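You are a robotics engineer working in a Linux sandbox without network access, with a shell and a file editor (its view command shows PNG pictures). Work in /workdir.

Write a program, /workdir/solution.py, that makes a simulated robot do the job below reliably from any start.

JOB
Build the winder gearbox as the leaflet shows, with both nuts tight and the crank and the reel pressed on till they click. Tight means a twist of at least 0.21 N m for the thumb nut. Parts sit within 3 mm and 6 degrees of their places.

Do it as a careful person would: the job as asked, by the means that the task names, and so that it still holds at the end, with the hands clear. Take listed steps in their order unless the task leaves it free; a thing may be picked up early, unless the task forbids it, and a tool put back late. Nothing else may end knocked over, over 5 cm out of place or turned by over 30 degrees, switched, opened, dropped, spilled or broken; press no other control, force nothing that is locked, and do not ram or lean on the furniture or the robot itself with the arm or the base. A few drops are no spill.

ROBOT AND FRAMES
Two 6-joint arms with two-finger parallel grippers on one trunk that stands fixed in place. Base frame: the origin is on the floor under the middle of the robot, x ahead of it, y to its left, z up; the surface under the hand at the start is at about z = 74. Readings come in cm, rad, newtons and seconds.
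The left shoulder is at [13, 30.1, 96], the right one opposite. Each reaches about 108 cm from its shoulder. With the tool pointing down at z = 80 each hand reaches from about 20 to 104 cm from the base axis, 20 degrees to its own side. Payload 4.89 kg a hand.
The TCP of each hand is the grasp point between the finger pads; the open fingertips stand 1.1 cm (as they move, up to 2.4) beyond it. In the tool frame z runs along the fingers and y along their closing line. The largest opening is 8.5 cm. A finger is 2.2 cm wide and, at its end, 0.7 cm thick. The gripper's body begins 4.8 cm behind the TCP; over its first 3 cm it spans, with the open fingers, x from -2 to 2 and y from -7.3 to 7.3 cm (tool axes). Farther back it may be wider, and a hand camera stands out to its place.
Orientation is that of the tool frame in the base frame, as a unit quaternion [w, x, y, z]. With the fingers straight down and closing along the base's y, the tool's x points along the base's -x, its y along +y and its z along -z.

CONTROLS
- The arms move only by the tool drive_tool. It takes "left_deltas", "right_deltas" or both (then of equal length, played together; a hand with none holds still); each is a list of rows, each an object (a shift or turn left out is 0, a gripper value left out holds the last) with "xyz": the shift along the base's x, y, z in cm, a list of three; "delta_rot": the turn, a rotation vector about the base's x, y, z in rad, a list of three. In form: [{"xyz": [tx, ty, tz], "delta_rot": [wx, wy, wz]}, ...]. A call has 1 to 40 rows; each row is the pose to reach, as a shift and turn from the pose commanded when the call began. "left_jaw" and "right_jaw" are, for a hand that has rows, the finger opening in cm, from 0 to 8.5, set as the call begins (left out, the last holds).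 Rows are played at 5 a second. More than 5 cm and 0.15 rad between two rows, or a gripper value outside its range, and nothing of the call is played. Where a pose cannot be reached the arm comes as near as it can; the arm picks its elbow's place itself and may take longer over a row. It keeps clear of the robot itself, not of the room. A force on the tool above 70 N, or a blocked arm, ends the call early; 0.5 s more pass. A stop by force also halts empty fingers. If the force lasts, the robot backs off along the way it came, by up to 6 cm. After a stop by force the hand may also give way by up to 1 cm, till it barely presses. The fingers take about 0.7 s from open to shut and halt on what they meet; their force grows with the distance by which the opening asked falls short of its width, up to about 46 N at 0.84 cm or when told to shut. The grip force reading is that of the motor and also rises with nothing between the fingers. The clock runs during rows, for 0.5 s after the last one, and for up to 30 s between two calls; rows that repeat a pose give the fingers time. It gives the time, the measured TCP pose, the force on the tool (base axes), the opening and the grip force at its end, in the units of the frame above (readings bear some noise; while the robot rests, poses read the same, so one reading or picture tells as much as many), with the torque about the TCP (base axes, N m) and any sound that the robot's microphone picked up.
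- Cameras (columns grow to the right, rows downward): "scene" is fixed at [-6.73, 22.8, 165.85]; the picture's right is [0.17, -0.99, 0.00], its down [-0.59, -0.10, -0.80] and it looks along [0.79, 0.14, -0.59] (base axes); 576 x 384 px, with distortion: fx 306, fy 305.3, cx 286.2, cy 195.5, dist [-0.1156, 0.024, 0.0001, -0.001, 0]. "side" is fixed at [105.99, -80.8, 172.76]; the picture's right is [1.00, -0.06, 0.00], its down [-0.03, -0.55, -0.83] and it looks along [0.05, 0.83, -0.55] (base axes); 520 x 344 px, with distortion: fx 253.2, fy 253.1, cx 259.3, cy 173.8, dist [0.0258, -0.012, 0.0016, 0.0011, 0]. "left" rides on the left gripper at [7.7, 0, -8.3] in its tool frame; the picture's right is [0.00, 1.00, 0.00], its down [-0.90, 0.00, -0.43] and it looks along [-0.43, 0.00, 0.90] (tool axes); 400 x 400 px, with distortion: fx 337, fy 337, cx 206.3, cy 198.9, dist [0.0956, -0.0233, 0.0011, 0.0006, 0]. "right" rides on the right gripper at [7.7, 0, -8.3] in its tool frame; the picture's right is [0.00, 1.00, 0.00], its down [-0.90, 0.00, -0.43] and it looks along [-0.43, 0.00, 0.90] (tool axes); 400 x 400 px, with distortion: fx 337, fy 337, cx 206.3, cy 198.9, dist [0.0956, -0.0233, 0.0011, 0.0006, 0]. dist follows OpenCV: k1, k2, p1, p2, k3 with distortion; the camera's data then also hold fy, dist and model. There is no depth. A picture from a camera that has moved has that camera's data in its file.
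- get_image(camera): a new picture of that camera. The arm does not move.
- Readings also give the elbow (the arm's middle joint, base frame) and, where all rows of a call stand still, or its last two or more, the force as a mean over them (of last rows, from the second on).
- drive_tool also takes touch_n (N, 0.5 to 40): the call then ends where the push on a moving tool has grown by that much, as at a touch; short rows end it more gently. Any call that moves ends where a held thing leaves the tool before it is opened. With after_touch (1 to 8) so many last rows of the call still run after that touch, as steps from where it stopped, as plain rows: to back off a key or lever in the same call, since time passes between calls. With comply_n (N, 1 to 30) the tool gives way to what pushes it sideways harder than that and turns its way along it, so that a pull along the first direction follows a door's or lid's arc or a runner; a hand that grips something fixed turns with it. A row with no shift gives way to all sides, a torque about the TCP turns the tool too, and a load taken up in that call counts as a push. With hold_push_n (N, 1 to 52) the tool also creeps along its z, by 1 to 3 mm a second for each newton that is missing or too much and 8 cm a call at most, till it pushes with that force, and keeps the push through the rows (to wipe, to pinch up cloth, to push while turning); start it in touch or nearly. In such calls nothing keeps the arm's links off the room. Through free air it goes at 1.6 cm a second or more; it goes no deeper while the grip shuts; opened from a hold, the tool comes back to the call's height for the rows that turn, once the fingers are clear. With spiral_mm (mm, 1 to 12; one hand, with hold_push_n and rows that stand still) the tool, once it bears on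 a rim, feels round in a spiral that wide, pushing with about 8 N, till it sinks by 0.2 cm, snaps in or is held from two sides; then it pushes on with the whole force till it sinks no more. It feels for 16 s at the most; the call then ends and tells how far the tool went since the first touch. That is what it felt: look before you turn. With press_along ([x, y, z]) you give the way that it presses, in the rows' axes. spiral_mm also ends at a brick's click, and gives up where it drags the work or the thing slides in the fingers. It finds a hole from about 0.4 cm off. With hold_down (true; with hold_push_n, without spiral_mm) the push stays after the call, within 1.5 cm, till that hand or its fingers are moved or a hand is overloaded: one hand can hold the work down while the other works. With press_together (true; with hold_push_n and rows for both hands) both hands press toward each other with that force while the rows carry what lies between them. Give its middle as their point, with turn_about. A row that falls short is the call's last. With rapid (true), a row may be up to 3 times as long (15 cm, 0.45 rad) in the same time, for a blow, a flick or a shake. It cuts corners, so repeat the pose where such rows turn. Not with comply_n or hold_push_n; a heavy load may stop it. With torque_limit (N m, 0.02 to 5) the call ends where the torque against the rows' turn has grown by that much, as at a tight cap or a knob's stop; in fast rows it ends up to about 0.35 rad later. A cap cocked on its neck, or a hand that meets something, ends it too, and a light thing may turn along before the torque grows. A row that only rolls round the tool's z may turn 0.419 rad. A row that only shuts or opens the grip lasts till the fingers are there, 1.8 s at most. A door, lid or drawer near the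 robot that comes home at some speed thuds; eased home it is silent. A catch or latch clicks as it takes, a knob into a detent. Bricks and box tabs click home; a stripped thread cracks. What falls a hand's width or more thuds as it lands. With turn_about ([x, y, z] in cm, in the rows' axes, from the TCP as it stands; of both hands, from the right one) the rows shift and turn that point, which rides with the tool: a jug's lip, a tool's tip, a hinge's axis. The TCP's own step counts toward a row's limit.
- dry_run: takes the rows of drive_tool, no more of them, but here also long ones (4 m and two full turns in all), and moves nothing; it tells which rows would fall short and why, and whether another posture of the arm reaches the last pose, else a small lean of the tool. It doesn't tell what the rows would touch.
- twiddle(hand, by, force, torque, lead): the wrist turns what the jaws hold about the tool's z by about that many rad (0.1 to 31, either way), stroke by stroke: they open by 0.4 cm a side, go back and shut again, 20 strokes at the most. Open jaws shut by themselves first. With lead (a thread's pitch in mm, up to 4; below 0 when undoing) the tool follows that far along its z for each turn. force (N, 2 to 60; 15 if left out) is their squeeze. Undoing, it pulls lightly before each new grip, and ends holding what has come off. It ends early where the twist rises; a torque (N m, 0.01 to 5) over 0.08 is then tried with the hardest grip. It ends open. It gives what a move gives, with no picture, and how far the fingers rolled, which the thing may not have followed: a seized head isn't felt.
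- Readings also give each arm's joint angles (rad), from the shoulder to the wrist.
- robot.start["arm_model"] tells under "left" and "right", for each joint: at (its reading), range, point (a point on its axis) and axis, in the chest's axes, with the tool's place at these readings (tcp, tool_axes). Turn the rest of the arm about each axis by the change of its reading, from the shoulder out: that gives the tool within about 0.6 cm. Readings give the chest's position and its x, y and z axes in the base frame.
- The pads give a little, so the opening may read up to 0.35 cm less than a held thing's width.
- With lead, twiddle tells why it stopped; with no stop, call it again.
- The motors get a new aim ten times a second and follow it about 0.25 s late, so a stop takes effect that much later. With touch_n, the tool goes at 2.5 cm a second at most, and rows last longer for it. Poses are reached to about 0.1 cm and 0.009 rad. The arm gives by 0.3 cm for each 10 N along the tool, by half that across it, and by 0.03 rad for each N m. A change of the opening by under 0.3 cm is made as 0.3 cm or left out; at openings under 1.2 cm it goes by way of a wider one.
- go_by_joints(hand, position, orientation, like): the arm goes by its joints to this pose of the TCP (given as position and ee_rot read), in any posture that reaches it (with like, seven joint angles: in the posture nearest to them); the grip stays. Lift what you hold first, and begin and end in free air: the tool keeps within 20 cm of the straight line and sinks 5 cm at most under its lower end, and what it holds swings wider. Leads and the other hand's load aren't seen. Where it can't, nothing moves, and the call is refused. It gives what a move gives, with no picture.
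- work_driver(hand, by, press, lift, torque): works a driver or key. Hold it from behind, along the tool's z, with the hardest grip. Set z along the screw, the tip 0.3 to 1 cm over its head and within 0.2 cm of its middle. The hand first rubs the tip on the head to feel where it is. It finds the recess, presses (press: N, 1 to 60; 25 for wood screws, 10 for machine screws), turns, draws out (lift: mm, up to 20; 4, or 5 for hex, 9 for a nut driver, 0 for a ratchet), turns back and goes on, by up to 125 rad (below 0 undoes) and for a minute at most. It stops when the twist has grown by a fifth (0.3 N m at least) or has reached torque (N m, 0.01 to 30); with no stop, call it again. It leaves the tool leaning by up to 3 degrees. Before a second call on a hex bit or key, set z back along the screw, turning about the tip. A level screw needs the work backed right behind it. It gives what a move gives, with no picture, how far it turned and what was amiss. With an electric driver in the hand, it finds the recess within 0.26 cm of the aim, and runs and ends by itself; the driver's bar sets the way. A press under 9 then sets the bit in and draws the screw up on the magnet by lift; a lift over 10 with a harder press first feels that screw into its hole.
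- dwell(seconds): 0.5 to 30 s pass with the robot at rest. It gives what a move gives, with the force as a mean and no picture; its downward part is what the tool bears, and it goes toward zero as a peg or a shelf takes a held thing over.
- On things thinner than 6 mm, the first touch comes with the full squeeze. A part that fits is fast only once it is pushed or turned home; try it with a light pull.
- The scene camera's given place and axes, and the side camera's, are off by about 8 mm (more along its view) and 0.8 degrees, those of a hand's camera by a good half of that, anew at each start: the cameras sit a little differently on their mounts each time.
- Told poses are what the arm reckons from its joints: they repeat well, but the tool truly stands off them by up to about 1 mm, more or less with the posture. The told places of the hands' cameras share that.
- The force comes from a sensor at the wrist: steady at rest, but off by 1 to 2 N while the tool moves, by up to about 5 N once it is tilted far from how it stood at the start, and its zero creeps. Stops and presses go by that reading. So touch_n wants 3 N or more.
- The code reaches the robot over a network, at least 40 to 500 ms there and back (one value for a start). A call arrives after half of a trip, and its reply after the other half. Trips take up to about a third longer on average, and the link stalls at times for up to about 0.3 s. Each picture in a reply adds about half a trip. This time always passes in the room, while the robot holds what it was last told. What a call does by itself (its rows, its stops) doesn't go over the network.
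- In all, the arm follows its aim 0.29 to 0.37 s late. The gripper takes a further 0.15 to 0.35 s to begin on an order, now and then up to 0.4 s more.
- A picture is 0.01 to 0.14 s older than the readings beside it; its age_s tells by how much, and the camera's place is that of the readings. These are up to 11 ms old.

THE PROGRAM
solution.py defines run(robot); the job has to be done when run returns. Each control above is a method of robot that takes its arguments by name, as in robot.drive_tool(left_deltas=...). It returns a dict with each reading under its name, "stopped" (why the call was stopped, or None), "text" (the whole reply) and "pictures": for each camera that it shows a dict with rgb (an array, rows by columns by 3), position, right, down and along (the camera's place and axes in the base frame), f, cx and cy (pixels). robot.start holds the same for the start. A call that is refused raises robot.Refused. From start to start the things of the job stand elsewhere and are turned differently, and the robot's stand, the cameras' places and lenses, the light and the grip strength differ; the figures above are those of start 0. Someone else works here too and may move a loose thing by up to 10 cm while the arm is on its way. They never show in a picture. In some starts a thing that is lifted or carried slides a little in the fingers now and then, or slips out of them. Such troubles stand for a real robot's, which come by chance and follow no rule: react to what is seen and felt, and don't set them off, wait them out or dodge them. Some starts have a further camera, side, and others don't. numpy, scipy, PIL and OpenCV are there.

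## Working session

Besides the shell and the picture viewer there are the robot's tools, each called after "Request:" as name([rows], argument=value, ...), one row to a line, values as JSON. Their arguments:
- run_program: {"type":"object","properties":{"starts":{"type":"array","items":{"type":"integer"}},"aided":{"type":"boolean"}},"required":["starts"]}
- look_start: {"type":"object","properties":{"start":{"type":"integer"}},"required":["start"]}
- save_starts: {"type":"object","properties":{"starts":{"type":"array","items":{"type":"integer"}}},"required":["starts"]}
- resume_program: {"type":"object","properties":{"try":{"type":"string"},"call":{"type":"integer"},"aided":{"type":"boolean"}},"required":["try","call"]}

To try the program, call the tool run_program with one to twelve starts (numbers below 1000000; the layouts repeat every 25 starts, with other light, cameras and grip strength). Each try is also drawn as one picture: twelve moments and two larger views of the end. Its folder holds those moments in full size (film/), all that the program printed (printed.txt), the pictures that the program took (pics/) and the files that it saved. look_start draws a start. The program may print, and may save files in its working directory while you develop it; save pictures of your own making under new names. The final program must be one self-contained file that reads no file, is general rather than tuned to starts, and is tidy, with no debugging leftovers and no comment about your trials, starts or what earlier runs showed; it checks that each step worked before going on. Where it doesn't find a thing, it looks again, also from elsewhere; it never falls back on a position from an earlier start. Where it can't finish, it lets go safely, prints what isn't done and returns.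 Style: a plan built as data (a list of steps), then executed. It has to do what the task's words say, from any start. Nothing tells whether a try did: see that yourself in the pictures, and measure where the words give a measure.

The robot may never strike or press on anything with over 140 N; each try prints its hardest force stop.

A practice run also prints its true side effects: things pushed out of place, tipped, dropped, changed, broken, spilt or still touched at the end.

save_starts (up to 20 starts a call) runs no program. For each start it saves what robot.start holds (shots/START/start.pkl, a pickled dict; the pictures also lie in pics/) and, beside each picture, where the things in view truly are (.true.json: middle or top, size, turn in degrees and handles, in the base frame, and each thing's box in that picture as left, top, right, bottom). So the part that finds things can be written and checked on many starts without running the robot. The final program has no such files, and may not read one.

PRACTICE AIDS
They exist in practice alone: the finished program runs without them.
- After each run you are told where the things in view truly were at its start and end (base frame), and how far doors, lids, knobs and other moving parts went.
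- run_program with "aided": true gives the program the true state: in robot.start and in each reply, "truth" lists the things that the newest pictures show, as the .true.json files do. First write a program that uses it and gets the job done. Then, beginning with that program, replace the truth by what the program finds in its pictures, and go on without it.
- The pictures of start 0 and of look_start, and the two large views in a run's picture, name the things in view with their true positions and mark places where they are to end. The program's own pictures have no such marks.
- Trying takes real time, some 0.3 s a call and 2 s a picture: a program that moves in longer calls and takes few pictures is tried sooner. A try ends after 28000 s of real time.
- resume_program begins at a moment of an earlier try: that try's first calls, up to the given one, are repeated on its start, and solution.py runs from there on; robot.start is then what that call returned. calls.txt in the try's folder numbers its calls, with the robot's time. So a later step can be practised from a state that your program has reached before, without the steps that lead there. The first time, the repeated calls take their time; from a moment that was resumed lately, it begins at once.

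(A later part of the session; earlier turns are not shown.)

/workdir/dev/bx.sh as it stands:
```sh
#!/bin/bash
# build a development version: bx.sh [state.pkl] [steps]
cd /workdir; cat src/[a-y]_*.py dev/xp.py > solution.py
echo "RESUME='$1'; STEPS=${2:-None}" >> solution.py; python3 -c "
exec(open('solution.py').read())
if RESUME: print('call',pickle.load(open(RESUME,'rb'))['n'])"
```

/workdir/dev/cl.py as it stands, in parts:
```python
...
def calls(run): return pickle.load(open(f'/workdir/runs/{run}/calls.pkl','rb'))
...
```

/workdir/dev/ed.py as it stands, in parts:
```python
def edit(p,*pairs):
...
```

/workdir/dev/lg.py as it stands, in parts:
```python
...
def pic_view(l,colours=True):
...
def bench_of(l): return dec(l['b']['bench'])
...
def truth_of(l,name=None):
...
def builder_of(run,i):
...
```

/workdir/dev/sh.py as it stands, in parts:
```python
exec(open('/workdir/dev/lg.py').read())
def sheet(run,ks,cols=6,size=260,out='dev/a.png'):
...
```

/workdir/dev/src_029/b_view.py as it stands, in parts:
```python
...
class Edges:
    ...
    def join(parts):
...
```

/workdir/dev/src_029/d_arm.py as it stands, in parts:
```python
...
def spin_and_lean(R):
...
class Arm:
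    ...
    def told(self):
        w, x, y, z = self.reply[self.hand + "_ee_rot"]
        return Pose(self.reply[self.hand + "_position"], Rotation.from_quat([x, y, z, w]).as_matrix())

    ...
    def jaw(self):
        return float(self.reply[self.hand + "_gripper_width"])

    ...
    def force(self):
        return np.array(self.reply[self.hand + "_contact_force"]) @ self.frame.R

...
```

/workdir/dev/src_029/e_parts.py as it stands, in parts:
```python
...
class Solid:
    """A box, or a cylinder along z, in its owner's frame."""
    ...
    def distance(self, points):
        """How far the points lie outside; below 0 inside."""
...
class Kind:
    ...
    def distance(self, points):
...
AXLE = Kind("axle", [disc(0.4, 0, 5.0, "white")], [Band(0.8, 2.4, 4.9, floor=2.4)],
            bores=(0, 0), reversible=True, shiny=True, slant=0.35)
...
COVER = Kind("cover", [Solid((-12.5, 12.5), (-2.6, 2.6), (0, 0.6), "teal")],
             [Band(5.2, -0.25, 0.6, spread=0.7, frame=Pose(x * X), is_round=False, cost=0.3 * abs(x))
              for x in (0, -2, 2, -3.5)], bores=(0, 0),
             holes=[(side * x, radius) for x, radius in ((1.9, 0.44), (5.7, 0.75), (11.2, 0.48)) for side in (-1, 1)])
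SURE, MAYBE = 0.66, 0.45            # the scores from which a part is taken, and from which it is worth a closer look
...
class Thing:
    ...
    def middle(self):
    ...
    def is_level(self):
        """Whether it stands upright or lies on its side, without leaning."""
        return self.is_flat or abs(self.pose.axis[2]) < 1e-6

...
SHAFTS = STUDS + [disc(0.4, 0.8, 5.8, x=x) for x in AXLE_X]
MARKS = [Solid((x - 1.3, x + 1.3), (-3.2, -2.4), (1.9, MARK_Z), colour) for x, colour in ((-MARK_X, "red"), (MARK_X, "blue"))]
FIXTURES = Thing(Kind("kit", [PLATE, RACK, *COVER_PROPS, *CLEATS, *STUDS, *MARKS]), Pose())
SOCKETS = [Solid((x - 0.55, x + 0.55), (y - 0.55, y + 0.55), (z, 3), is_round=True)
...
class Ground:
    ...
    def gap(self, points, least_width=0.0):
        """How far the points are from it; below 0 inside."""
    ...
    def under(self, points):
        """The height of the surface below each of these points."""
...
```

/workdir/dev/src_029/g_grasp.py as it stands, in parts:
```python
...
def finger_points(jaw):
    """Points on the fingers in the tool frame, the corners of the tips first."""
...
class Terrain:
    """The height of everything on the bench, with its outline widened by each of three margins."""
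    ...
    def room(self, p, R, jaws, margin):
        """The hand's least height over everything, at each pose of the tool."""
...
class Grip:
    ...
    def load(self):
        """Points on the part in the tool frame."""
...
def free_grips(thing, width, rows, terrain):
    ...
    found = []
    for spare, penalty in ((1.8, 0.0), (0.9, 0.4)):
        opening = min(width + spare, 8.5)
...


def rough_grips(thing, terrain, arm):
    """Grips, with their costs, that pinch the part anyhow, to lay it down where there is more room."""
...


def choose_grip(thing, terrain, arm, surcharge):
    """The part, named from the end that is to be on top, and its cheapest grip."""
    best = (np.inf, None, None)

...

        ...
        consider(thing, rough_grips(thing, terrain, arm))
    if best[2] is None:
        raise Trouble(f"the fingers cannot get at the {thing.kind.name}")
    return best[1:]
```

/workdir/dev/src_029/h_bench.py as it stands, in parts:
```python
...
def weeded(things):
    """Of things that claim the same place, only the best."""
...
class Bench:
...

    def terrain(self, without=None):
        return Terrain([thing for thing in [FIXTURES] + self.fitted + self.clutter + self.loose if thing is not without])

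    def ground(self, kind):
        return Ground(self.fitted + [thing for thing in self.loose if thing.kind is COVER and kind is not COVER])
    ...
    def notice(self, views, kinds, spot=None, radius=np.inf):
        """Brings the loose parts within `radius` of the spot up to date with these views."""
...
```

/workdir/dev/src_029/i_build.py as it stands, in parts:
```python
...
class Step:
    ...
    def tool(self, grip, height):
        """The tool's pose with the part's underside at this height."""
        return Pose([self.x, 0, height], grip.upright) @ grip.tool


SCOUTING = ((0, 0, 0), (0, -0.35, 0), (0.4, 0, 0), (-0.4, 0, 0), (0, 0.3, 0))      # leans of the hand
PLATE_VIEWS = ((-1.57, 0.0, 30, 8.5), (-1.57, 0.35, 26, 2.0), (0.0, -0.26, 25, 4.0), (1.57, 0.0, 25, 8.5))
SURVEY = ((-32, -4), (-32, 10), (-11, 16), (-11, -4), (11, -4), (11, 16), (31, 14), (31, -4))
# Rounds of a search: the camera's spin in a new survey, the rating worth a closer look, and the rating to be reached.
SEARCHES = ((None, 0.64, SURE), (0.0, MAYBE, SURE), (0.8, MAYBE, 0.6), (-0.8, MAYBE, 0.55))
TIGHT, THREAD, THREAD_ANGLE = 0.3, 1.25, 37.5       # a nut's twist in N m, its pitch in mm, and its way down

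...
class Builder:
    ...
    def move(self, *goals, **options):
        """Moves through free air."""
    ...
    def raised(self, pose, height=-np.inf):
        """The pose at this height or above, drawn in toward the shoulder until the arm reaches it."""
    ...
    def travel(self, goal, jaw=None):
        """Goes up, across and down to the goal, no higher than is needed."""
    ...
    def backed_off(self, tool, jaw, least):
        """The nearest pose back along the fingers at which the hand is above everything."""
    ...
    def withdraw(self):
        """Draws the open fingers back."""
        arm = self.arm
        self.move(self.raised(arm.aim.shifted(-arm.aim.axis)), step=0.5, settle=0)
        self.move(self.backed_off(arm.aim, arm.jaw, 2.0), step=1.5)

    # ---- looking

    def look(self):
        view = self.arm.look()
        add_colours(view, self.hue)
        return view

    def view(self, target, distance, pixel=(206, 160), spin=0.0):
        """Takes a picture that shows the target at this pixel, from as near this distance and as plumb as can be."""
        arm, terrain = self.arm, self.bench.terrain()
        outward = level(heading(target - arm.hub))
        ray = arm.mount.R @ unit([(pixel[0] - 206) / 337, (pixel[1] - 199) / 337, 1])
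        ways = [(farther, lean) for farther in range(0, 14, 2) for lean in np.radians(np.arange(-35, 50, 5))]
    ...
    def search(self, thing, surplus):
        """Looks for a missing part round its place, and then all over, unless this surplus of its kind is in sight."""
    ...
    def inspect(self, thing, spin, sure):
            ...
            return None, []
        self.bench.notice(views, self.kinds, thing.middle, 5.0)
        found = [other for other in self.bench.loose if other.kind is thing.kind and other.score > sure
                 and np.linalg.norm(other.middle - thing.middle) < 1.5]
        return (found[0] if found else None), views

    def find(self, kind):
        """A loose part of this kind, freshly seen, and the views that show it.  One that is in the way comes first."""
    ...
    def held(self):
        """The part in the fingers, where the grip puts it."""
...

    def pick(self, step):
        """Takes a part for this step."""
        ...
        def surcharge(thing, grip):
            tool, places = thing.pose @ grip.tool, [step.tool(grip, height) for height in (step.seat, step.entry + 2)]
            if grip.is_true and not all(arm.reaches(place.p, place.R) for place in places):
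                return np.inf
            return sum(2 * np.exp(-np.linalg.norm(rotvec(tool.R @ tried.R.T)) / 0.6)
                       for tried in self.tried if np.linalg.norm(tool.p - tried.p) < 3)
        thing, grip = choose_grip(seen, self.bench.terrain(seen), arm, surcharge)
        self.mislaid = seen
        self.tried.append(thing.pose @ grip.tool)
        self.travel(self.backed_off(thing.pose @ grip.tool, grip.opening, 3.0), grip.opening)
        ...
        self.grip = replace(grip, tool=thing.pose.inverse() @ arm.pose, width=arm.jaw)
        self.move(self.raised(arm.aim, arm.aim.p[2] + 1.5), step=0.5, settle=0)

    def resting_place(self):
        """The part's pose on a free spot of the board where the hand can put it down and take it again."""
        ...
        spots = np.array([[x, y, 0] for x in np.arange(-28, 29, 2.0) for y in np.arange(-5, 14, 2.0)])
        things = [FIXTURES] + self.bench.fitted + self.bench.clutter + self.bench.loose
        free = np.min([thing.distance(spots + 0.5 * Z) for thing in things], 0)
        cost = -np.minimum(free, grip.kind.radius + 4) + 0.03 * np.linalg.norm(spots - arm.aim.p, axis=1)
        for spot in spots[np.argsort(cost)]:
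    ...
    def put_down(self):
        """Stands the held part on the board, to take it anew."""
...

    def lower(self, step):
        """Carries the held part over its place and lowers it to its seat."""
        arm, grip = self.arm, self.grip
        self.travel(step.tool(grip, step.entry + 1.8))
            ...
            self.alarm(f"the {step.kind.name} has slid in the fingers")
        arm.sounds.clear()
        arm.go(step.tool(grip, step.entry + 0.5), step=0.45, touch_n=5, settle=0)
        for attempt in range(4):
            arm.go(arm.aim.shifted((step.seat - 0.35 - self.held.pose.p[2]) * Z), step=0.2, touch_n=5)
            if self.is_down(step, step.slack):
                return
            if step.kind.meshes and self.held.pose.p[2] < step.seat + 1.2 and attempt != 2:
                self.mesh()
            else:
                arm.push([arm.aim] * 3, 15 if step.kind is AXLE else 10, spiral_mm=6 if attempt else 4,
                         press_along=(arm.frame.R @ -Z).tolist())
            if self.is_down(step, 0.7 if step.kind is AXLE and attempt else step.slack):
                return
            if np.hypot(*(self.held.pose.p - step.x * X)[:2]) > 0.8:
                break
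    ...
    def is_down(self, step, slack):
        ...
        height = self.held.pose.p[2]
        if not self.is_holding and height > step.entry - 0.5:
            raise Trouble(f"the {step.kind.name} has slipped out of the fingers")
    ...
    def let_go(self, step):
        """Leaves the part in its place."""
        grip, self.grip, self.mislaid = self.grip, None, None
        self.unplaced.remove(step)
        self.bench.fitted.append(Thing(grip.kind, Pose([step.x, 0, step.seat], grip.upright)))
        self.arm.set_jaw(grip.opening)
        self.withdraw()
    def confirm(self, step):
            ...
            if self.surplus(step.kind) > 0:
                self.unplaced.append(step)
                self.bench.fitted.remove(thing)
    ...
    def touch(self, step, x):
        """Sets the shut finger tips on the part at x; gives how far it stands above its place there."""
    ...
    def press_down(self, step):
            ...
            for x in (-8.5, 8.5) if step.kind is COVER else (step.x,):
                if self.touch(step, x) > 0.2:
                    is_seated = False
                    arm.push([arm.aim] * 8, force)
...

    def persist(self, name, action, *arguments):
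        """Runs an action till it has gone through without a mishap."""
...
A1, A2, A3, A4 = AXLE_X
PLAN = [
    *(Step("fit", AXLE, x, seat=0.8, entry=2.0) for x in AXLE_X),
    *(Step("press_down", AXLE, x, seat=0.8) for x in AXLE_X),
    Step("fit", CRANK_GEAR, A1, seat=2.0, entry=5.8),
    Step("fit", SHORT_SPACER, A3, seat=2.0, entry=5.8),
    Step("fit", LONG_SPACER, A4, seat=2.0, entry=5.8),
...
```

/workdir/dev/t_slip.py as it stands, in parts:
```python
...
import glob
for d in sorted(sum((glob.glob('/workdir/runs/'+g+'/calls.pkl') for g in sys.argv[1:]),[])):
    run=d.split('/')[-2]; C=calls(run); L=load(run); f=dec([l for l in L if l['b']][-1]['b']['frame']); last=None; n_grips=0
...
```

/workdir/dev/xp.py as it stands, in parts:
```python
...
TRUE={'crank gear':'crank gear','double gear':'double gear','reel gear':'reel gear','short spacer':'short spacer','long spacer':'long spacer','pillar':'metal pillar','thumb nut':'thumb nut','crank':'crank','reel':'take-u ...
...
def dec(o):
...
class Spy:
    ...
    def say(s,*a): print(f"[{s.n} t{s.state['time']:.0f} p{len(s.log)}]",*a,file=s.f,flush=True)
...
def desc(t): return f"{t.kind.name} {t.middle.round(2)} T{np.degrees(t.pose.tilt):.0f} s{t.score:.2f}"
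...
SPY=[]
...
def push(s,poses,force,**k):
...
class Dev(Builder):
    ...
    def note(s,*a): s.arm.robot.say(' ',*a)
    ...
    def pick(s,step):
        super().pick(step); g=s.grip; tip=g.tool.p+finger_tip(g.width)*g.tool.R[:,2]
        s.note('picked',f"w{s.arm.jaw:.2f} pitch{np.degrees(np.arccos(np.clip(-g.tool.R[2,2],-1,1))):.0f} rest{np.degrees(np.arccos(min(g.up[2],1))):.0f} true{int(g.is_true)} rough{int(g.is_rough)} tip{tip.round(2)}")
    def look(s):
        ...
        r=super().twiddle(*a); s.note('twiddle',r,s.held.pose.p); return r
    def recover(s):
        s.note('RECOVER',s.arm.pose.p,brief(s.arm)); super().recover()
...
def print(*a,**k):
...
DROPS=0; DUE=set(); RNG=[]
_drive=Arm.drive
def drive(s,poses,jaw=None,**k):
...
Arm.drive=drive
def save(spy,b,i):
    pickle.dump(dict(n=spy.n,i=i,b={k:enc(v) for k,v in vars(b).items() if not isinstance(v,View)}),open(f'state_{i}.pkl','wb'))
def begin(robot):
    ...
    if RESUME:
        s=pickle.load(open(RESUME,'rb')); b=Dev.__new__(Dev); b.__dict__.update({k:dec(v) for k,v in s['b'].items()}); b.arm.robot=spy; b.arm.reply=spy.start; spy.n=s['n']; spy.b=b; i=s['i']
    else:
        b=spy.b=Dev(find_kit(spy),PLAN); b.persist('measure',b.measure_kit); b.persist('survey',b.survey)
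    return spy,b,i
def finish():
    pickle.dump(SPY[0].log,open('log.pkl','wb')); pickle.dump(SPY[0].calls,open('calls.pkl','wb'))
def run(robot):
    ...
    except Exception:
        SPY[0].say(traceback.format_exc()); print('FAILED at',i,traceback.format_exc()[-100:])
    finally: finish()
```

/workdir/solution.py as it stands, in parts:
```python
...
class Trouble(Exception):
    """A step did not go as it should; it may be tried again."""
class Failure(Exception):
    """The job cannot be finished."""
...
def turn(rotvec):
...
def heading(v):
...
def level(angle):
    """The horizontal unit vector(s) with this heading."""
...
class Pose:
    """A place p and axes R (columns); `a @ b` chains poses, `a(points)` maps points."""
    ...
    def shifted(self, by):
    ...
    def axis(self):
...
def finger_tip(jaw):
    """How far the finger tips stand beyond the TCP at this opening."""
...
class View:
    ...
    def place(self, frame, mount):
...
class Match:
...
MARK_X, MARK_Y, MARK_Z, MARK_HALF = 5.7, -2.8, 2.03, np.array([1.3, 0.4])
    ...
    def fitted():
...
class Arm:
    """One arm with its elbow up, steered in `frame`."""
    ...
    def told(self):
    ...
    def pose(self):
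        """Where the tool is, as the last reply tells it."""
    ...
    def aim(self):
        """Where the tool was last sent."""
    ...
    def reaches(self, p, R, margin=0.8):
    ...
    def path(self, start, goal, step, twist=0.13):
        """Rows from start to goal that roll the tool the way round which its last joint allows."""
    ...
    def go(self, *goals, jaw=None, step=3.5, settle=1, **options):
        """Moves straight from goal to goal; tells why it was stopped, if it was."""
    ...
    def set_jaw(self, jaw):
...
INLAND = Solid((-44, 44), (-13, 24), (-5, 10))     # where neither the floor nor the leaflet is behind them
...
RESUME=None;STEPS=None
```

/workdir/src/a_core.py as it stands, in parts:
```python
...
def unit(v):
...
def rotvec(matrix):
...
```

```bash
cd /workdir; python3 - <<'E'
exec(open('dev/ed.py').read())
edit('src/e_parts.py',
('''        """Whether it stands upright or lies on its side, without leaning."""
        return self.is_flat or abs(self.pose.axis[2]) < 1e-6''','''        """Whether its height and tilt follow from the ground: it stands, lies on its side, or is the cover."""
        return self.is_flat or abs(self.pose.axis[2]) < 1e-6 or self.kind is COVER'''),
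('''MARKS = [Solid((x - 1.3, x + 1.3), (-3.2, -2.4), (1.9, MARK_Z), colour) for x, colour in ((-MARK_X, "red"), (MARK_X, "blue"))]''',
'''MARKS = [Solid((x - 1.3, x + 1.3), (-3.2, -2.4), (1.9, MARK_Z), colour)
         for x, colour in ((-MARK_X, "red"), (MARK_X, "blue"))]'''))
edit('src/g_grasp.py',
('''    """The part, named from the end that is to be on top, and its cheapest grip."""''','''    """The part, named from the end that is to be on top, and its cheapest grip, if it has any."""'''),
('''    if best[2] is None:
        raise Trouble(f"the fingers cannot get at the {thing.kind.name}")
''',''))
edit('src/h_bench.py',
('''    def terrain(self, without=None):
        return Terrain([thing for thing in [FIXTURES] + self.fitted + self.clutter + self.loose if thing is not without])
''','''    def things(self, without=None):
        return [thing for thing in [FIXTURES] + self.fitted + self.clutter + self.loose if thing is not without]

    def terrain(self, without=None):
        return Terrain(self.things(without))

    def space(self, points, without=None):
        """How far each of these points is from the nearest thing."""
        return np.min([thing.distance(points) for thing in self.things(without)], 0)
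'''))
edit('src/i_build.py',
('''        return Pose([self.x, 0, height], grip.upright) @ grip.tool
''','''        return Pose([self.x, 0, height], grip.upright) @ grip.tool

    def miss(self, thing):
        """How far the part is to the side of its hole or shaft."""
        return np.hypot(thing.pose.p[0] - self.x, thing.pose.p[1])

    def is_met_by(self, thing):
        return self.miss(thing) < 0.6 and thing.pose.tilt < 0.2 and thing.pose.p[2] < self.entry + 0.2
'''),
('''        self.bench.notice(views, self.kinds, thing.middle, 5.0)
''','''        self.bench.notice(views, self.kinds, thing.middle, 5.0)
        step = self.unplaced[0]
        if step.miss(thing) < 1.2:
            dropped_on = threaded(views, step.kind, step.x, step.seat, step.entry)
            self.bench.loose = weeded(self.bench.loose + [dropped_on] * (dropped_on.score > SURE))
'''),
('''            if grip.is_true and not all(arm.reaches(place.p, place.R) for place in places):
                return np.inf
''','''            if step.is_met_by(thing) and not grip.is_true:
                return np.inf
            if grip.is_true and not all(arm.reaches(place.p, place.R) for place in places):
                return np.inf
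'''),
('''        self.mislaid = seen
        self.tried''','''        self.mislaid, seen.score = seen, min(seen.score, SURE)
        if grip is None:
            self.drag(seen)
            raise Trouble(f"the {step.kind.name} has had to be dragged to where the fingers can get at it")
        self.tried'''),
('''        self.move(self.raised(arm.aim, arm.aim.p[2] + 1.5), step=0.5, settle=0)

''','''        if not step.is_met_by(self.held):
            self.move(self.raised(arm.aim, arm.aim.p[2] + 1.5), step=0.5, settle=0)

    def way_out(self, thing):
        """The tool's poses, with the shut finger tips on a hemmed-in part, from where it lies to where there is room."""
        arm, terrain, ground = self.arm, self.bench.terrain(thing), self.bench.ground(thing.kind)
        skin, ways = thing.pose(thing.kind.skin), []
        top = skin[np.linalg.norm((skin - thing.middle)[:, :2], axis=1) < 1.5, 2].max()
        for direction in level(np.arange(0, 6.2, np.pi / 8)):
            shifts = np.arange(21)[:, None] * direction
            gaps = ground.gap(skin + shifts[:, None]).min(1)
            p = np.r_[thing.middle[:2], top + finger_tip(0)] + shifts
            gain = np.minimum(self.bench.space(thing.middle + shifts, thing), 5) - 0.04 * np.arange(21)
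            for R in map(tool_axes, np.arange(0, 6.2, np.pi / 4)):
                able = np.logical_and.accumulate((gaps > min(gaps[0], 0) - 0.25) & (INLAND.distance(p) < 0)
                                                 & arm.reaches(p, R) & (terrain.room(p, R, (0,), terrain.TIGHT) > 0))
                ways += [(gain[i], Pose(p[0], R), Pose(p[i], R)) for i in np.nonzero(able)[0][2:]]
        if not ways:
            raise Trouble(f"the fingers cannot get at the {thing.kind.name}")
        return max(ways, key=lambda way: way[0])[1:]

    def drag(self, thing):
        """Drags a part out of a narrow place under the shut finger tips."""
        arm = self.arm
        start, end = self.way_out(thing)
        self.travel(self.backed_off(start, 0, 2.0), 0)
        arm.go(start.shifted(-0.6 * Z), step=0.3, touch_n=4)
        arm.push(arm.path(arm.aim, arm.aim.shifted(end.p - start.p), 0.55), 6)
        thing.pose = thing.pose.shifted(end.p - start.p)
        self.withdraw()

'''),
('''        things = [FIXTURES] + self.bench.fitted + self.bench.clutter + self.bench.loose
        free = np.min([thing.distance(spots + 0.5 * Z) for thing in things], 0)
''','''        free = self.bench.space(spots + 0.5 * Z)
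'''),
('''    def lower(self, step):
        """Carries the held part over its place and lowers it to its seat."""
''','''    def carry(self, step):
        """Carries the held part to just over its hole or shaft."""
'''),
('''        arm.sounds.clear()
        arm.go(step.tool(grip, step.entry + 0.5), step=0.45, touch_n=5, settle=0)
        for attempt''','''        arm.go(step.tool(grip, step.entry + 0.5), step=0.45, touch_n=5, settle=0)

    def lower(self, step):
        """Brings the held part down onto its seat; one that has dropped onto its shaft is not lifted off again."""
        arm = self.arm
        if not step.is_met_by(self.held):
            self.carry(step)
        arm.sounds.clear()
        for attempt'''),
('''            if np.hypot(*(self.held.pose.p - step.x * X)[:2]) > 0.8:''','''            if step.miss(self.held) > 0.8:'''),
('''        if not self.is_holding and height > step.entry - 0.5:''','''        if not self.is_holding and (height > step.entry - 0.5 or step.kind.meshes):'''),
('''        grip, self.grip, self.mislaid = self.grip, None, None
        self.unplaced.remove(step)
        self.bench.fitted.append(Thing(grip.kind, Pose([step.x, 0, step.seat], grip.upright)))
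''','''        axes = turn(heading(self.held.pose.R[:, 0]) * Z)
        grip, self.grip, self.mislaid = self.grip, None, None
        self.unplaced.remove(step)
        self.bench.fitted.append(Thing(step.kind, Pose([step.x, 0, step.seat], axes)))
'''),
('self.unplaced.append(step)','self.unplaced.insert(0, step)'),
('''                if self.touch(step, x) > 0.2:
''','''                height = self.touch(step, x)
                if height < -0.35:
                    raise Failure(f"the {step.kind.name} is no longer on its seat")
                if height > 0.2:
'''),
(('''        arm = self.arm
        if self.is_holding:
            self.move(self.raised(arm.aim, arm.aim.p[2] + 2)''','''    def persist'''),
'''        arm = self.arm
        mislaid = self.held if self.grip else self.mislaid
        if self.is_holding:
            self.move(self.raised(arm.aim, arm.aim.p[2] + 2), step=1.0)
            self.put_down()
        else:
            self.grip = self.mislaid = None
            arm.set_jaw(arm.jaw + 1.5)
            self.withdraw()
            if mislaid:
                self.search(mislaid, 0)
        for step in self.unplaced[:1] if mislaid else ():
            if step.miss(mislaid) < 6:      # a part may have dropped onto its shaft
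                self.bench.loose.append(Thing(step.kind, Pose([step.x, 0, step.seat]), 0.6))

'''))
edit('dev/xp.py',
(('_drive=Arm.drive','def save('),'''_drive=Arm.drive; WHEN=[]
def drive(s,poses,jaw=None,**k):
    spy=s.robot; b=getattr(spy,'b',None)
    if b and b.grip and WHEN and 'hold_push_n' not in k and jaw is None:
        left=WHEN[0]-spy.state['time']
        if left<0.2*len(poses)+0.5:
            WHEN.clear(); n=int(np.clip((left-0.4)/0.2,0,len(poses)-1))
            if n and _drive(s,poses[:n],**k): return 'stopped before the injection'
            _drive(s,(poses[n:]+poses[-1:]*2)[:3],s.jaw+1.5,**k); spy.say('INJECT drop at',b.held.pose.p,b.grip.kind.name)
            _drive(s,[s.aim]*2); _drive(s,[s.aim]*2,0); return 'injected: the held thing left the tool'
    r=_drive(s,poses,jaw,**k)
    if b and jaw==0 and len(poses)==2 and s.jaw>0.4 and spy.step in DUE and RNG[0].random()<0.8:
        DUE.discard(spy.step); WHEN[:]=[spy.state['time']+RNG[0].uniform(1.3,5.5)]
    elif jaw is not None and jaw>0: WHEN.clear()
    return r
Arm.drive=drive
'''),
('''        s=pickle.load(open(RESUME,'rb')); b=''','''        s=pickle.load(open(RESUME.split('@')[0],'rb')); b='''),
('''spy.b=b; i=s['i']
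''','''spy.b=b; i=s['i']
        if '@' in RESUME:
            l=pickle.load(open(os.path.dirname(RESUME)+'/log.pkl','rb'))[int(RESUME.split('@')[1])-1]
            b.bench=dec(l['b']['bench']); spy.n=l['n']; b.arm.reply=spy.dwell(seconds=0.5); b.arm.aim_in_base=b.arm.told.shifted(b.arm.bias); b.arm.look()
'''),
('''    def recover(s):''','''    def drag(s,thing):
        s.note('DRAG',desc(thing),[p.p for p in s.way_out(thing)]); super().drag(thing)
    def recover(s):'''),
('''        SPY[0].say(traceback.format_exc()); print(''','''        SPY[0].say(traceback.format_exc()); SPY[0].b and SPY[0].b.persist('clear',SPY[0].b.stand_clear); print('''))
open('dev/bx.sh','w').write('''#!/bin/bash
# build a development version: bx.sh [state.pkl[@picture]] [steps]
cd /workdir; cat src/[a-y]_*.py dev/xp.py > solution.py; sed -n '/^A1, A2/,/^]/p' src/z_run.py >> solution.py
echo "RESUME='$1'; STEPS=${2:-None}" >> solution.py; python3 -c "
exec(open('solution.py').read())
if '@' in RESUME: print('call',pickle.load(open(os.path.dirname(RESUME)+'/log.pkl','rb'))[int(RESUME.split('@')[1])-1]['n'])
elif RESUME: print('call',pickle.load(open(RESUME,'rb'))['n'])"
''')
E
head -5 src/z_run.py; tail -5 src/i_build.py
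```

```text
def run(robot):
    builder, to_do = None, list(PLAN)
    try:
        builder = Builder(find_kit(robot), PLAN)
        builder.persist("measure the kit", builder.measure_kit)
    Step("press_home", REEL, A4, seat=6.1),
    Step("line_up", CRANK, A1, seat=6.1),
]
```

```bash
cd /workdir; sed -i "s|; sed -n '/^A1, A2/,/^]/p' src/z_run.py >> solution.py||" dev/bx.sh; bash dev/bx.sh /workdir/runs/029_start168/state_3.pkl@42 "[3]"
```

```text
(no output)
```

Request:
resume_program(try="029_start168", call=153, aided=true)

```text
start 168: the program ran to its end; ended at 658 s after 121 calls; force stops 0; side effects: none; picture: runs/032_start168/film.png
truly, at the start (base frame, cm): steel axle middle [102.7, 40.4, 77.5], turned -135.0 degrees; steel axle middle [97.0, 34.8, 77.5], turned -135.0 degrees; steel axle middle [94.2, 32.0, 77.5], turned -135.0 degrees; crank gear middle [89.2, 40.1, 77.5], turned 141.0 degrees; short spacer middle [56.9, 13.9, 75.5], turned -50.0 degrees; long spacer middle [51.3, 6.0, 76.0], turned 116.0 degrees; double gear middle [69.1, 39.0, 76.0], turned 51.0 degrees; double gear middle [97.7, 49.7, 76.0], turned 178.0 degrees; reel gear middle [84.8, 52.8, 76.5], turned -46.0 degrees; short spacer middle [81.2, 26.3, 75.5], turned 157.0 degrees; metal pillar middle [61.9, 34.4, 75.5], turned -152.0 degrees; metal pillar middle [62.2, 16.8, 76.5], turned -116.0 degrees; acrylic cover middle [81.0, 20.9, 76.5], turned -135.0 degrees; thumb nut middle [49.4, 23.3, 74.8], turned 22.0 degrees; thumb nut middle [42.4, 9.4, 75.4], turned -44.0 degrees; crank middle [47.2, 17.7, 75.8], turned -60.0 degrees
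truly, at the end (base frame, cm): steel axle middle [79.7, 25.0, 75.4], turned -42.0 degrees; steel axle middle [73.8, 30.7, 78.3], turned -90.0 degrees; steel axle middle [76.5, 33.4, 78.3], turned -90.0 degrees; crank gear middle [89.2, 40.1, 77.5], turned 141.0 degrees; short spacer middle [56.8, 13.8, 75.5], turned -51.0 degrees; long spacer middle [51.3, 6.0, 76.0], turned 116.0 degrees; double gear middle [69.1, 38.9, 76.0], turned 51.0 degrees; double gear middle [97.6, 49.7, 76.0], turned 178.0 degrees; reel gear middle [84.8, 52.8, 76.5], turned -46.0 degrees; short spacer middle [82.0, 25.6, 75.5], turned 151.0 degrees; metal pillar middle [61.9, 34.4, 75.5], turned -152.0 degrees; metal pillar middle [62.1, 16.7, 76.5], turned -116.0 degrees; acrylic cover middle [77.2, 25.8, 77.1], turned -170.0 degrees; thumb nut middle [49.4, 23.3, 74.8], turned 22.0 degrees; thumb nut middle [42.4, 9.4, 75.4], turned -44.0 degrees; crank middle [47.1, 17.7, 75.7], turned -58.0 degrees
FAILED at 3 n find
    raise Failure(f"no {kind.name} is to be seen")
<run_path>.Failure: no axle is to be seen
```

```bash
cd /workdir; cut -c1-220 runs/032_start168/trace.txt
```

```text
[155 t288 p1] STEP 3 fit the axle at x = +5.7 cm
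[159 t293 p3]   inspect axle [-1.85  8.08  0.4 ] T90 s0.77 -> axle [-1.81  8.07  0.4 ] T90 s0.73 truth-est [-0.06 -0.25 -0.11] T90
[159 t293 p3]   DRAG axle [-1.81  8.07  0.4 ] T90 s0.66 [array([-1.81,  8.07,  3.22]), array([18.19,  8.07,  3.22])]
[163 t312 p3]   push 6 None None  | after [-3.2  0.1  2.5] [18.1   8.04  2.41]
[165 t314 p3] PRINT fit the axle at x = +5.7 cm: the axle has had to be dragged to where the fingers can get at it
[165 t314 p3]   RECOVER [18.24  8.08  5.38] F[-0.3  0.3 -0.5] w0.00 | 
[170 t322 p4]   look_round axle [18.19  8.07  0.4 ] T90 s0.66 -> 
[186 t349 p12]   survey cpu 50 cover [ 0.  12.   1.5] T0 s1.00; pillar [  3.91 -11.02   0.55] T0 s0.94; short spacer [22.05 -0.17  0.5 ] T0 s0.94; thumb nut [ 20.7  -12.08  -0.25] T0 s0.91; long spacer [31.51  1.47  1.  
[190 t386 p14]   inspect axle [-2.2   8.23  0.4 ] T90 s0.78 -> axle [-2.04  8.17  0.4 ] T90 s0.77 truth-est [ 0.03 -0.21 -0.11] T90
[190 t386 p14]   DRAG axle [-2.04  8.17  0.4 ] T90 s0.66 [array([-2.04,  8.17,  3.22]), array([17.96,  8.17,  3.22])]
[194 t405 p14]   push 6 None None  | after [-2.8 -0.1  2.4] [17.88  8.16  2.41]
[196 t407 p14] PRINT fit the axle at x = +5.7 cm: the axle has had to be dragged to where the fingers can get at it
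[196 t407 p14]   RECOVER [17.95  8.1   5.28] F[-0.2  0.2 -0.6] w0.00 | 
[201 t415 p15]   look_round axle [17.96  8.17  0.4 ] T90 s0.66 -> axle [38.35 16.47  1.5 ] T0 s0.56 truth-est [-40.43  -8.44  -1.21] T90
[217 t443 p23]   survey cpu 42 cover [ 0.  12.   1.5] T0 s1.00; pillar [  3.94 -11.03   0.55] T0 s0.95; short spacer [22.05 -0.16  0.5 ] T0 s0.95; thumb nut [ 20.68 -12.04  -0.25] T0 s0.92; pillar [16.24  1.53  1.55] T0 
[233 t498 p31]   survey cpu 45 cover [ 0.  12.   1.5] T0 s1.00; pillar [  3.93 -11.01   0.55] T0 s0.95; short spacer [22.05 -0.15  0.5 ] T0 s0.95; thumb nut [ 20.7  -12.03  -0.25] T0 s0.91; pillar [16.26  1.52  1.55] T0 
[237 t534 p33]   inspect axle [38.35 16.54  1.5 ] T0 s0.57 -> None truth-est [-40.43  -8.51  -1.21] T90
[253 t561 p41]   survey cpu 57 cover [ 0.  12.   1.5] T0 s1.00; pillar [16.29  1.56  1.55] T0 s0.96; pillar [  3.99 -10.95   0.55] T0 s0.95; thumb nut [ 20.72 -12.02  -0.25] T0 s0.94; short spacer [22.11 -0.12  0.5 ] T0 
[257 t600 p43]   inspect axle [-41.98  13.22  -0.6 ] T90 s0.57 -> None truth-est [ 36.23 -13.39   3.79] T0
[273 t627 p51]   survey cpu 46 cover [ 0.  12.   1.5] T0 s1.00; reel [11.31 23.42  0.1 ] T0 s0.96; thumb nut [ 20.58 -12.02  -0.25] T0 s0.96; pillar [  3.92 -11.01   0.55] T0 s0.94; short spacer [22.01 -0.15  0.5 ] T0 s0
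[273 t627 p51] Traceback (most recent call last):
  File "solution.py", line 2134, in run
    spy.step=i; save(spy,b,i); spy.say('STEP',i,PLAN[i]); b.persist(PLAN[i],getattr(b,PLAN[i].action),PLAN[i])
                                                          ~~~~~~~~~^^^^^^^^^^^^^^^^^^^^^^^^^^^^^^^^^^^^^^^^^^^
  File "solution.py", line 1963, in persist
    return action(*arguments)
  File "solution.py", line 1872, in fit
    self.fetch(step)
    ~~~~~~~~~~^^^^^^
  File "solution.py", line 1780, in fetch
    self.pick(step)
    ~~~~~~~~~^^^^^^
  File "solution.py", line 2074, in pick
    super().pick(step); g=s.grip; tip=g.tool.p+finger_tip(g.width)*g.tool.R[:,2]
    ~~~~~~~~~~~~^^^^^^
  File "solution.py", line 1673, in pick
    seen, views = self.find(step.kind)
                  ~~~~~~~~~^^^^^^^^^^^
  File "solution.py", line 1651, in find
    raise Failure(f"no {kind.name} is to be seen")
<run_path>.Failure: no axle is to be seen

[274 t658 p51] PRINT FAILED at 3 n find
    raise Failure(f"no {kind.name} is to be seen")
<run_path>.Failure: no axle is to be seen
```

```bash
cd /workdir; cat > dev/pc.py <<'E'
# pc.py run a b : calls with kit-frame poses
exec(open('/workdir/dev/lg.py').read())
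run='/workdir/runs/'+sys.argv[1]
L=pickle.load(open(run+'/log.pkl','rb')); C=pickle.load(open(run+'/calls.pkl','rb')); f=dec(L[-1]['b']['frame']); h=L[-1]['cam']
for c in C:
    if int(sys.argv[2])<=c[0]<=int(sys.argv[3]):
        o=c[5]; w,x,y,z=o[h+'_ee_rot']; R=f.R.T@Rotation.from_quat([x,y,z,w]).as_matrix(); sp,le=spin_and_lean(R)
        print(c[0],o['time'],'/'.join(c[2].split('/')[-2:]),{k.replace(h+'_',''):v for k,v in c[4].items() if k not in('hand','press_along')},f.local(o[h+'_position']).round(2),round(sp,2),le[:2].round(2),o[h+'_gripper_width'],(np.array(o[h+'_contact_force'])@f.R).round(1),o['stopped'] and o['stopped'][:50])
E
python3 dev/pc.py 032_start168 159 166; python3 - <<'E'
exec(open('/workdir/dev/lg.py').read())
L=pickle.load(open('/workdir/runs/032_start168/log.pkl','rb')); last=None
for i,l in enumerate(L):
    for n,c,t,_ in truth_of(l,'acrylic cover'):
        if last is None or np.linalg.norm(c-last)>0.2: print(i+1,l['n'],c,t); last=c
E
python3 dev/sh.py 032_start168 3,14,18,19 4 330
```

```text
160 300.1 drag/travel {'deltas': 12, 'jaw': 0.0} [-1.78  7.95  5.13] 0.0 [-0.  0.] 0.0 [-0.5  0.2  0.1] None
161 302.6 drag/drag {'touch_n': 4, 'deltas': 10} [-1.8   7.97  3.09] 0.0 [-0.  0.] 0.0 [-0.8 -0.4  0.5] stopped in row 9 (left hand): the force on the too
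162 310.6 drag/drag {'hold_push_n': 6, 'deltas': 37} [17.97  7.94  2.33] 0.0 [-0.  0.] 0.0 [-6.8 -1.6  6.4] None
163 311.8 drag/drag {'deltas': 2} [18.12  7.97  2.34] 0.0 [0. 0.] 0.0 [-3.2  0.1  2.5] None
164 313.1 drag/withdraw {'deltas': 3} [18.25  8.01  3.3 ] -0.0 [-0.  0.] 0.0 [-0.4 -0.2 -0.5] None
165 314.4 drag/withdraw {'deltas': 3} [18.26  8.    5.31] -0.0 [-0.  0.] 0.0 [-0.3  0.3 -0.5] None
166 315.9 recover/recover {'deltas': 2, 'jaw': 1.5} [18.26  8.    5.31] -0.0 [-0.  0.] 1.48 [-0.1  0.4  0. ] None
1 155 [-0.1  11.85  1.39] 0
15 201 [-0.88  5.7   1.99] 4
```

View /workdir/dev/a.png

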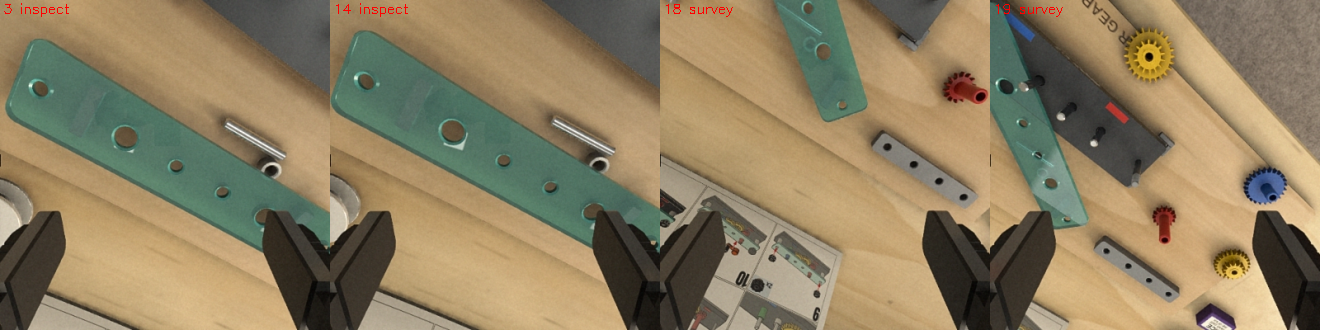

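```bash
cd /workdir; python3 dev/pc.py 032_start168 190 202; python3 dev/sh.py 032_start168 15,19,20,21 4 400
```

```text
191 393.0 drag/travel {'deltas': 12, 'jaw': 0.0} [-2.05  8.08  5.14] -0.0 [ 0. -0.] 0.0 [-0.6 -0.  -0.5] None
192 395.5 drag/drag {'touch_n': 4, 'deltas': 10} [-2.04  8.07  3.08] -0.0 [ 0. -0.] 0.0 [-0.1 -0.3  1.1] stopped in row 10 (left hand): the force on the to
193 403.6 drag/drag {'hold_push_n': 6, 'deltas': 37} [17.72  8.1   2.33] -0.0 [0.01 0.  ] 0.0 [-5.9  0.3  5.6] None
194 404.7 drag/drag {'deltas': 2} [17.89  8.07  2.35] -0.0 [0. 0.] 0.0 [-2.8 -0.1  2.4] None
195 405.8 drag/withdraw {'deltas': 2} [17.95  8.09  3.21] -0.0 [ 0. -0.] 0.0 [-0.5 -0.1 -0.4] None
196 407.1 drag/withdraw {'deltas': 3} [17.96  8.02  5.22] -0.0 [ 0. -0.] 0.0 [-0.2  0.2 -0.6] None
197 408.9 recover/recover {'deltas': 2, 'jaw': 1.5} [17.96  8.02  5.21] -0.0 [ 0. -0.] 1.48 [-0.4 -0.1 -0.7] None
198 410.0 recover/withdraw {'deltas': 2} [17.94  8.06  6.22] -0.0 [ 0. -0.] 1.48 [-0.8 -0.4 -0.8] None
199 411.3 recover/withdraw {'deltas': 3} [17.96  8.03  8.2 ] -0.0 [ 0. -0.] 1.48 [-0.4 -0.1 -0.7] None
200 414.8 look_round/travel {'deltas': 14, 'jaw': 8.5} [19.32  5.3  22.47] -1.27 [ 0. -0.] 8.52 [-0.1  0.1 -0.7] None
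202 422.4 survey/travel {'deltas': 19, 'jaw': 8.5} [-29.32  -5.62  22.55] -0.64 [-0.01 -0.  ] 8.52 [-0.6 -0.  -0.3] None
```

View /workdir/dev/a.png

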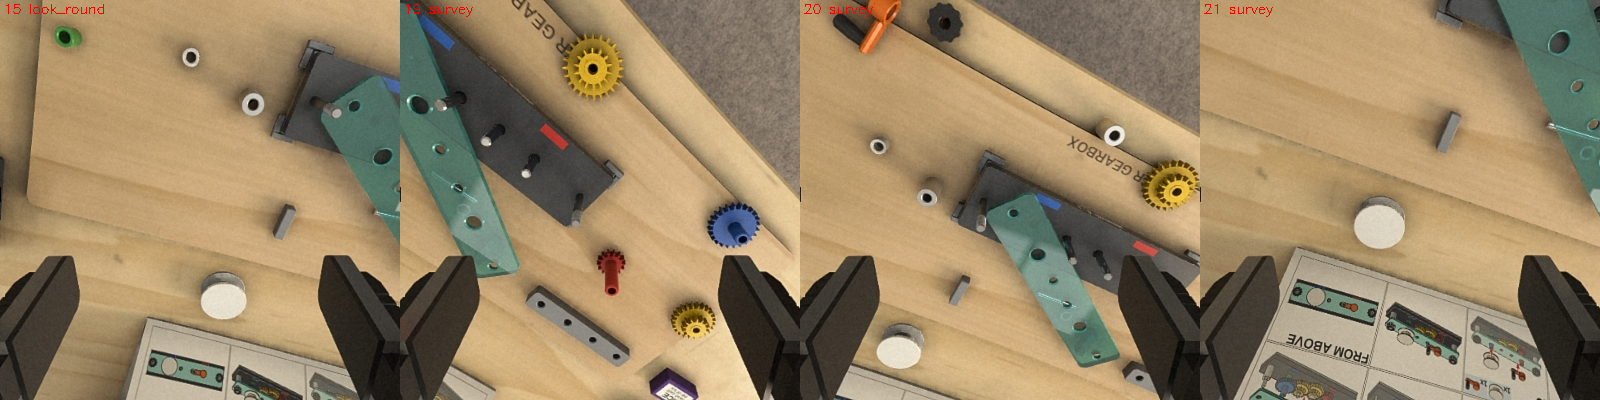

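```bash
cd /workdir; python3 - <<'E'
exec(open('dev/ed.py').read())
edit('src/g_grasp.py',
('((1.8, 0.0), (0.9, 0.4))','((1.8, 0.0), (0.9, 0.4), (0.55, 1.5))'),
('''def rough_grips(thing''','''def jostling(tool, opening, things):
    """How deep the fingers would push into these things on their way in; their tips count most."""
    way = tool(finger_points(opening)) - np.arange(0, 3, 0.3)[:, None, None] * tool.axis
    depths = [np.maximum(0.1 - thing.distance(way), 0) for thing in things]
    return sum(3 * depth[:, :16].max() + depth.max() for depth in depths)


def rough_grips(thing'''))
edit('src/h_bench.py',
(('    def things(self','    def ground('),'''    def things(self, *without):
        return [thing for thing in [FIXTURES] + self.fitted + self.clutter + self.loose if thing not in without]

    def terrain(self, *without):
        return Terrain(self.things(*without))

    def space(self, points, *without):
        """How far each of these points is from the nearest thing."""
        return np.min([thing.distance(points) for thing in self.things(*without)], 0)

    def neighbours(self, thing):
        skin = thing.pose(thing.kind.skin)
        return [other for other in self.loose if other is not thing and other.distance(skin).min() < 2.5]

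'''))
edit('src/i_build.py',
(('''    def pick(self, step):''','''        self.tried.append('''),'''    def plan_grip(self, step, seen):
        """The part and the best grip on it for this step.  Where there is no room, loose neighbours must give way."""
        def surcharge(thing, grip):
            tool, places = thing.pose @ grip.tool, [step.tool(grip, height) for height in (step.seat, step.entry + 2)]
            if not all(arm.reaches(place.p, place.R) for place in places) if grip.is_true else step.is_met_by(thing):
                return np.inf
            return 5 * jostling(tool, grip.opening, neighbours) + sum(
                2 * np.exp(-np.linalg.norm(rotvec(tool.R @ tried.R.T)) / 0.6)
                for tried in self.tried if np.linalg.norm(tool.p - tried.p) < 3)

        arm = self.arm
        for neighbours in ([], self.bench.neighbours(seen)):
            thing, grip = choose_grip(seen, self.bench.terrain(seen, *neighbours), arm, surcharge)
            if grip:
                return thing, grip
        self.shove(seen)
        raise Trouble(f"the {step.kind.name} has had to be shoved to where the fingers can get at it")

    def pick(self, step):
        """Takes a part for this step."""
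        arm = self.arm
        seen, views = self.find(step.kind)
        self.mislaid, seen.score = seen, min(seen.score, SURE)
        thing, grip = self.plan_grip(step, seen)
'''),
(('''    def way_out(self''','''    def resting_place'''),'''    def way_out(self, thing):
        """The tool's first and last pose as the shut fingers shove a hemmed-in part to where there is more room."""
        arm, terrain, ground = self.arm, self.bench.terrain(thing), self.bench.ground(thing.kind)
        skin, lengths, ways = thing.pose(thing.kind.skin), np.arange(21), []
        height = max(skin[:, 2].min(), ground.under(skin).min()) + 0.25 + finger_tip(0)
        for angle in heading(thing.pose.R[:, 0]) + np.arange(0, 6.2, np.pi / 8):
            shifts = lengths[:, None] * level(angle)
            behind = ((skin - thing.middle) @ level(angle)).min() - 1.5
            p = np.r_[thing.middle[:2], height] + behind * level(angle) + shifts
            gaps = ground.gap(skin + shifts[:, None]).min(1)
            is_free = (gaps > min(gaps[0], 0) - 0.25) & (INLAND.distance(thing.middle + shifts) < 0)
            gain = np.minimum(self.bench.space(thing.middle + shifts, thing), 5) - 0.04 * lengths
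            for R in map(tool_axes, angle + np.arange(0, 6.2, np.pi / 2)):
                able = is_free & arm.reaches(p, R) & (terrain.room(p, R, (0,), terrain.TIGHT) > 0)
                ways += [(gain[i], Pose(p[0], R), Pose(p[i], R)) for i in lengths[np.logical_and.accumulate(able)][2:]]
        if not ways:
            raise Trouble(f"the fingers cannot get at the {thing.kind.name}")
        return max(ways, key=lambda way: way[0])[1:]

    def shove(self, thing):
        start, end = self.way_out(thing)
        self.travel(self.backed_off(start, 0, 2.0), 0)
        self.move(start, step=0.5, touch_n=6)
        self.arm.go(end, step=0.5, touch_n=12)
        thing.pose = thing.pose.shifted(self.arm.pose.p - start.p)
        self.move(self.arm.aim.shifted(0.5 * unit(start.p - end.p)))

'''))
edit('dev/xp.py',('''    def drag(s,thing):
        s.note('DRAG',desc(thing),[p.p for p in s.way_out(thing)]); super().drag(thing)''','''    def shove(s,thing):
        s.note('SHOVE',desc(thing),[p.p for p in s.way_out(thing)]); super().shove(thing)'''),
('''rough{int(g.is_rough)} tip''','''rough{int(g.is_rough)} open{g.opening-g.width:.1f} tip'''))
E
cat > dev/t_pg.py <<'E'
exec(open('/workdir/dev/lg.py').read())
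def at(run,i,k,kind,redo=False):
    b=builder_of(run,i); L=pickle.load(open(f'/workdir/runs/{run}/log.pkl','rb')); b.bench=bench_of(L[k-1]); b.tried=[]
    V=[pic_view(L[k-2]),pic_view(L[k-1])]
    seen=max((t for t in b.bench.loose if t.kind is kind and not t.is_racked),key=lambda t:t.score)
    b.bench.notice(V,[kind],seen.middle,5.0)
    seen=max((t for t in b.bench.loose if t.kind is kind and not t.is_racked),key=lambda t:t.score)
    print(run,desc(seen),[(c,t) for n,c,t,_ in truth_of(L[k-1],TRUE[kind.name])][:2])
    b.shove=lambda t:print('  shove',[(p.p,round(spin_and_lean(p.R)[0],2)) for p in b.way_out(t)])
    for n in range(3):
        t0=time.time()
        try:
            th,g=b.plan_grip(PLAN[i],seen); tool=th.pose@g.tool; b.tried.append(tool)
            print('  tool',tool.p,'axis',tool.axis,'closing',tool.R[:,1],'w',g.width,g.opening,'rough',g.is_rough,'jost',round(jostling(tool,g.opening,b.bench.neighbours(seen)),2),round(time.time()-t0))
        except Trouble as e: print('  ',e,round(time.time()-t0)); break
if __name__=='__main__':
    at('029_start168',3,42,AXLE); at('029_start155',17,105,COVER); at('029_start155',17,109,COVER); at('029_start155',17,113,COVER)
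E
python3 dev/t_pg.py
```

```text
029_start168 axle [-1.79  8.08  0.4 ] T90 s0.75 [(array([-1.87,  7.82,  0.29]), 90), (array([-1.93, -0.17,  3.19]), 0)]
  tool [0.15 8.14 2.7 ] axis [-0.34 -0.01 -0.94] closing [ 0.03 -1.    0.  ] w 0.8 1.35 rough False jost 1.08 4
  tool [-0.69  8.12  2.55] axis [-0.  0. -1.] closing [-0.03  1.    0.  ] w 0.8 2.6 rough False jost 1.11 4
  tool [0.15 8.14 2.7 ] axis [-0.34 -0.01 -0.94] closing [ 0.03 -1.    0.  ] w 0.8 1.35 rough False jost 1.08 4
029_start155 cover [0.02 7.96 0.96] T17 s0.87 [(array([0.04, 7.98, 1.02]), 165)]
  tool [0.02 7.96 2.77] axis [-0. -0. -1.] closing [-0. -1. -0.] w 5.25 7.05 rough True jost 0.0 1
  tool [0.02 7.96 2.77] axis [-0. -0. -1.] closing [0. 1. 0.] w 5.25 7.05 rough True jost 0.0 1
  tool [-0.37  8.34  2.73] axis [ 0.21 -0.21 -0.96] closing [-0.39 -0.91  0.11] w 6.0 7.8 rough True jost 0.0 1
029_start155 cover [0.02 7.96 0.96] T17 s0.87 [(array([0.04, 7.98, 1.02]), 165)]
  tool [0.02 7.96 2.77] axis [-0.  0. -1.] closing [-0. -1.  0.] w 5.25 7.05 rough True jost 0 1
  tool [0.02 7.96 2.77] axis [-0.  0. -1.] closing [ 0.  1. -0.] w 5.25 7.05 rough True jost 0 1
  tool [-0.58  7.96  2.88] axis [ 0.3   0.   -0.96] closing [-0. -1.  0.] w 5.25 7.05 rough True jost 0 1
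029_start155 cover [-0.01  7.08  0.3 ] T0 s0.83 [(array([0.04, 7.13, 0.32]), 180)]
  shove [(array([13.99,  7.15,  2.67]), np.float64(-1.57)), (array([-4.01,  7.06,  2.67]), np.float64(-1.57))]
   the cover has had to be shoved to where the fingers can get at it 2
```

```bash
cd /workdir; python3 - <<'E'
exec(open('dev/ed.py').read())
edit('src/g_grasp.py',
('''    depths = [np.maximum(0.1 - thing.distance(way), 0) for thing in things]
    return sum(3 * depth[:, :16].max() + depth.max() for depth in depths)''','''    depths = [np.maximum(0.1 - thing.distance(way).min(0), 0) for thing in things]
    return sum(depth[:16].sum() + depth.max() for depth in depths)'''))
edit('src/i_build.py',('5 * jostling','3 * jostling'))
E
python3 - <<'E'
__name__='x'
exec(open('/workdir/dev/t_pg.py').read())
at('029_start168',3,42,AXLE)
E
bash dev/bx.sh /workdir/runs/029_start168/state_3.pkl@42 "[3]"
```

```text
029_start168 axle [-1.79  8.08  0.4 ] T90 s0.75 [(array([-1.87,  7.82,  0.29]), 90), (array([-1.93, -0.17,  3.19]), 0)]
  tool [0.15 8.14 2.7 ] axis [-0.34 -0.01 -0.94] closing [ 0.03 -1.    0.  ] w 0.8 1.7000000000000002 rough False jost 1.56 4
  tool [0.15 8.14 2.7 ] axis [-0.34 -0.01 -0.94] closing [ 0.03 -1.    0.  ] w 0.8 1.7000000000000002 rough False jost 1.56 4
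  tool [-0.69  8.12  2.55] axis [-0.  0. -1.] closing [-0.03  1.    0.  ] w 0.8 1.7000000000000002 rough False jost 1.48 5
```

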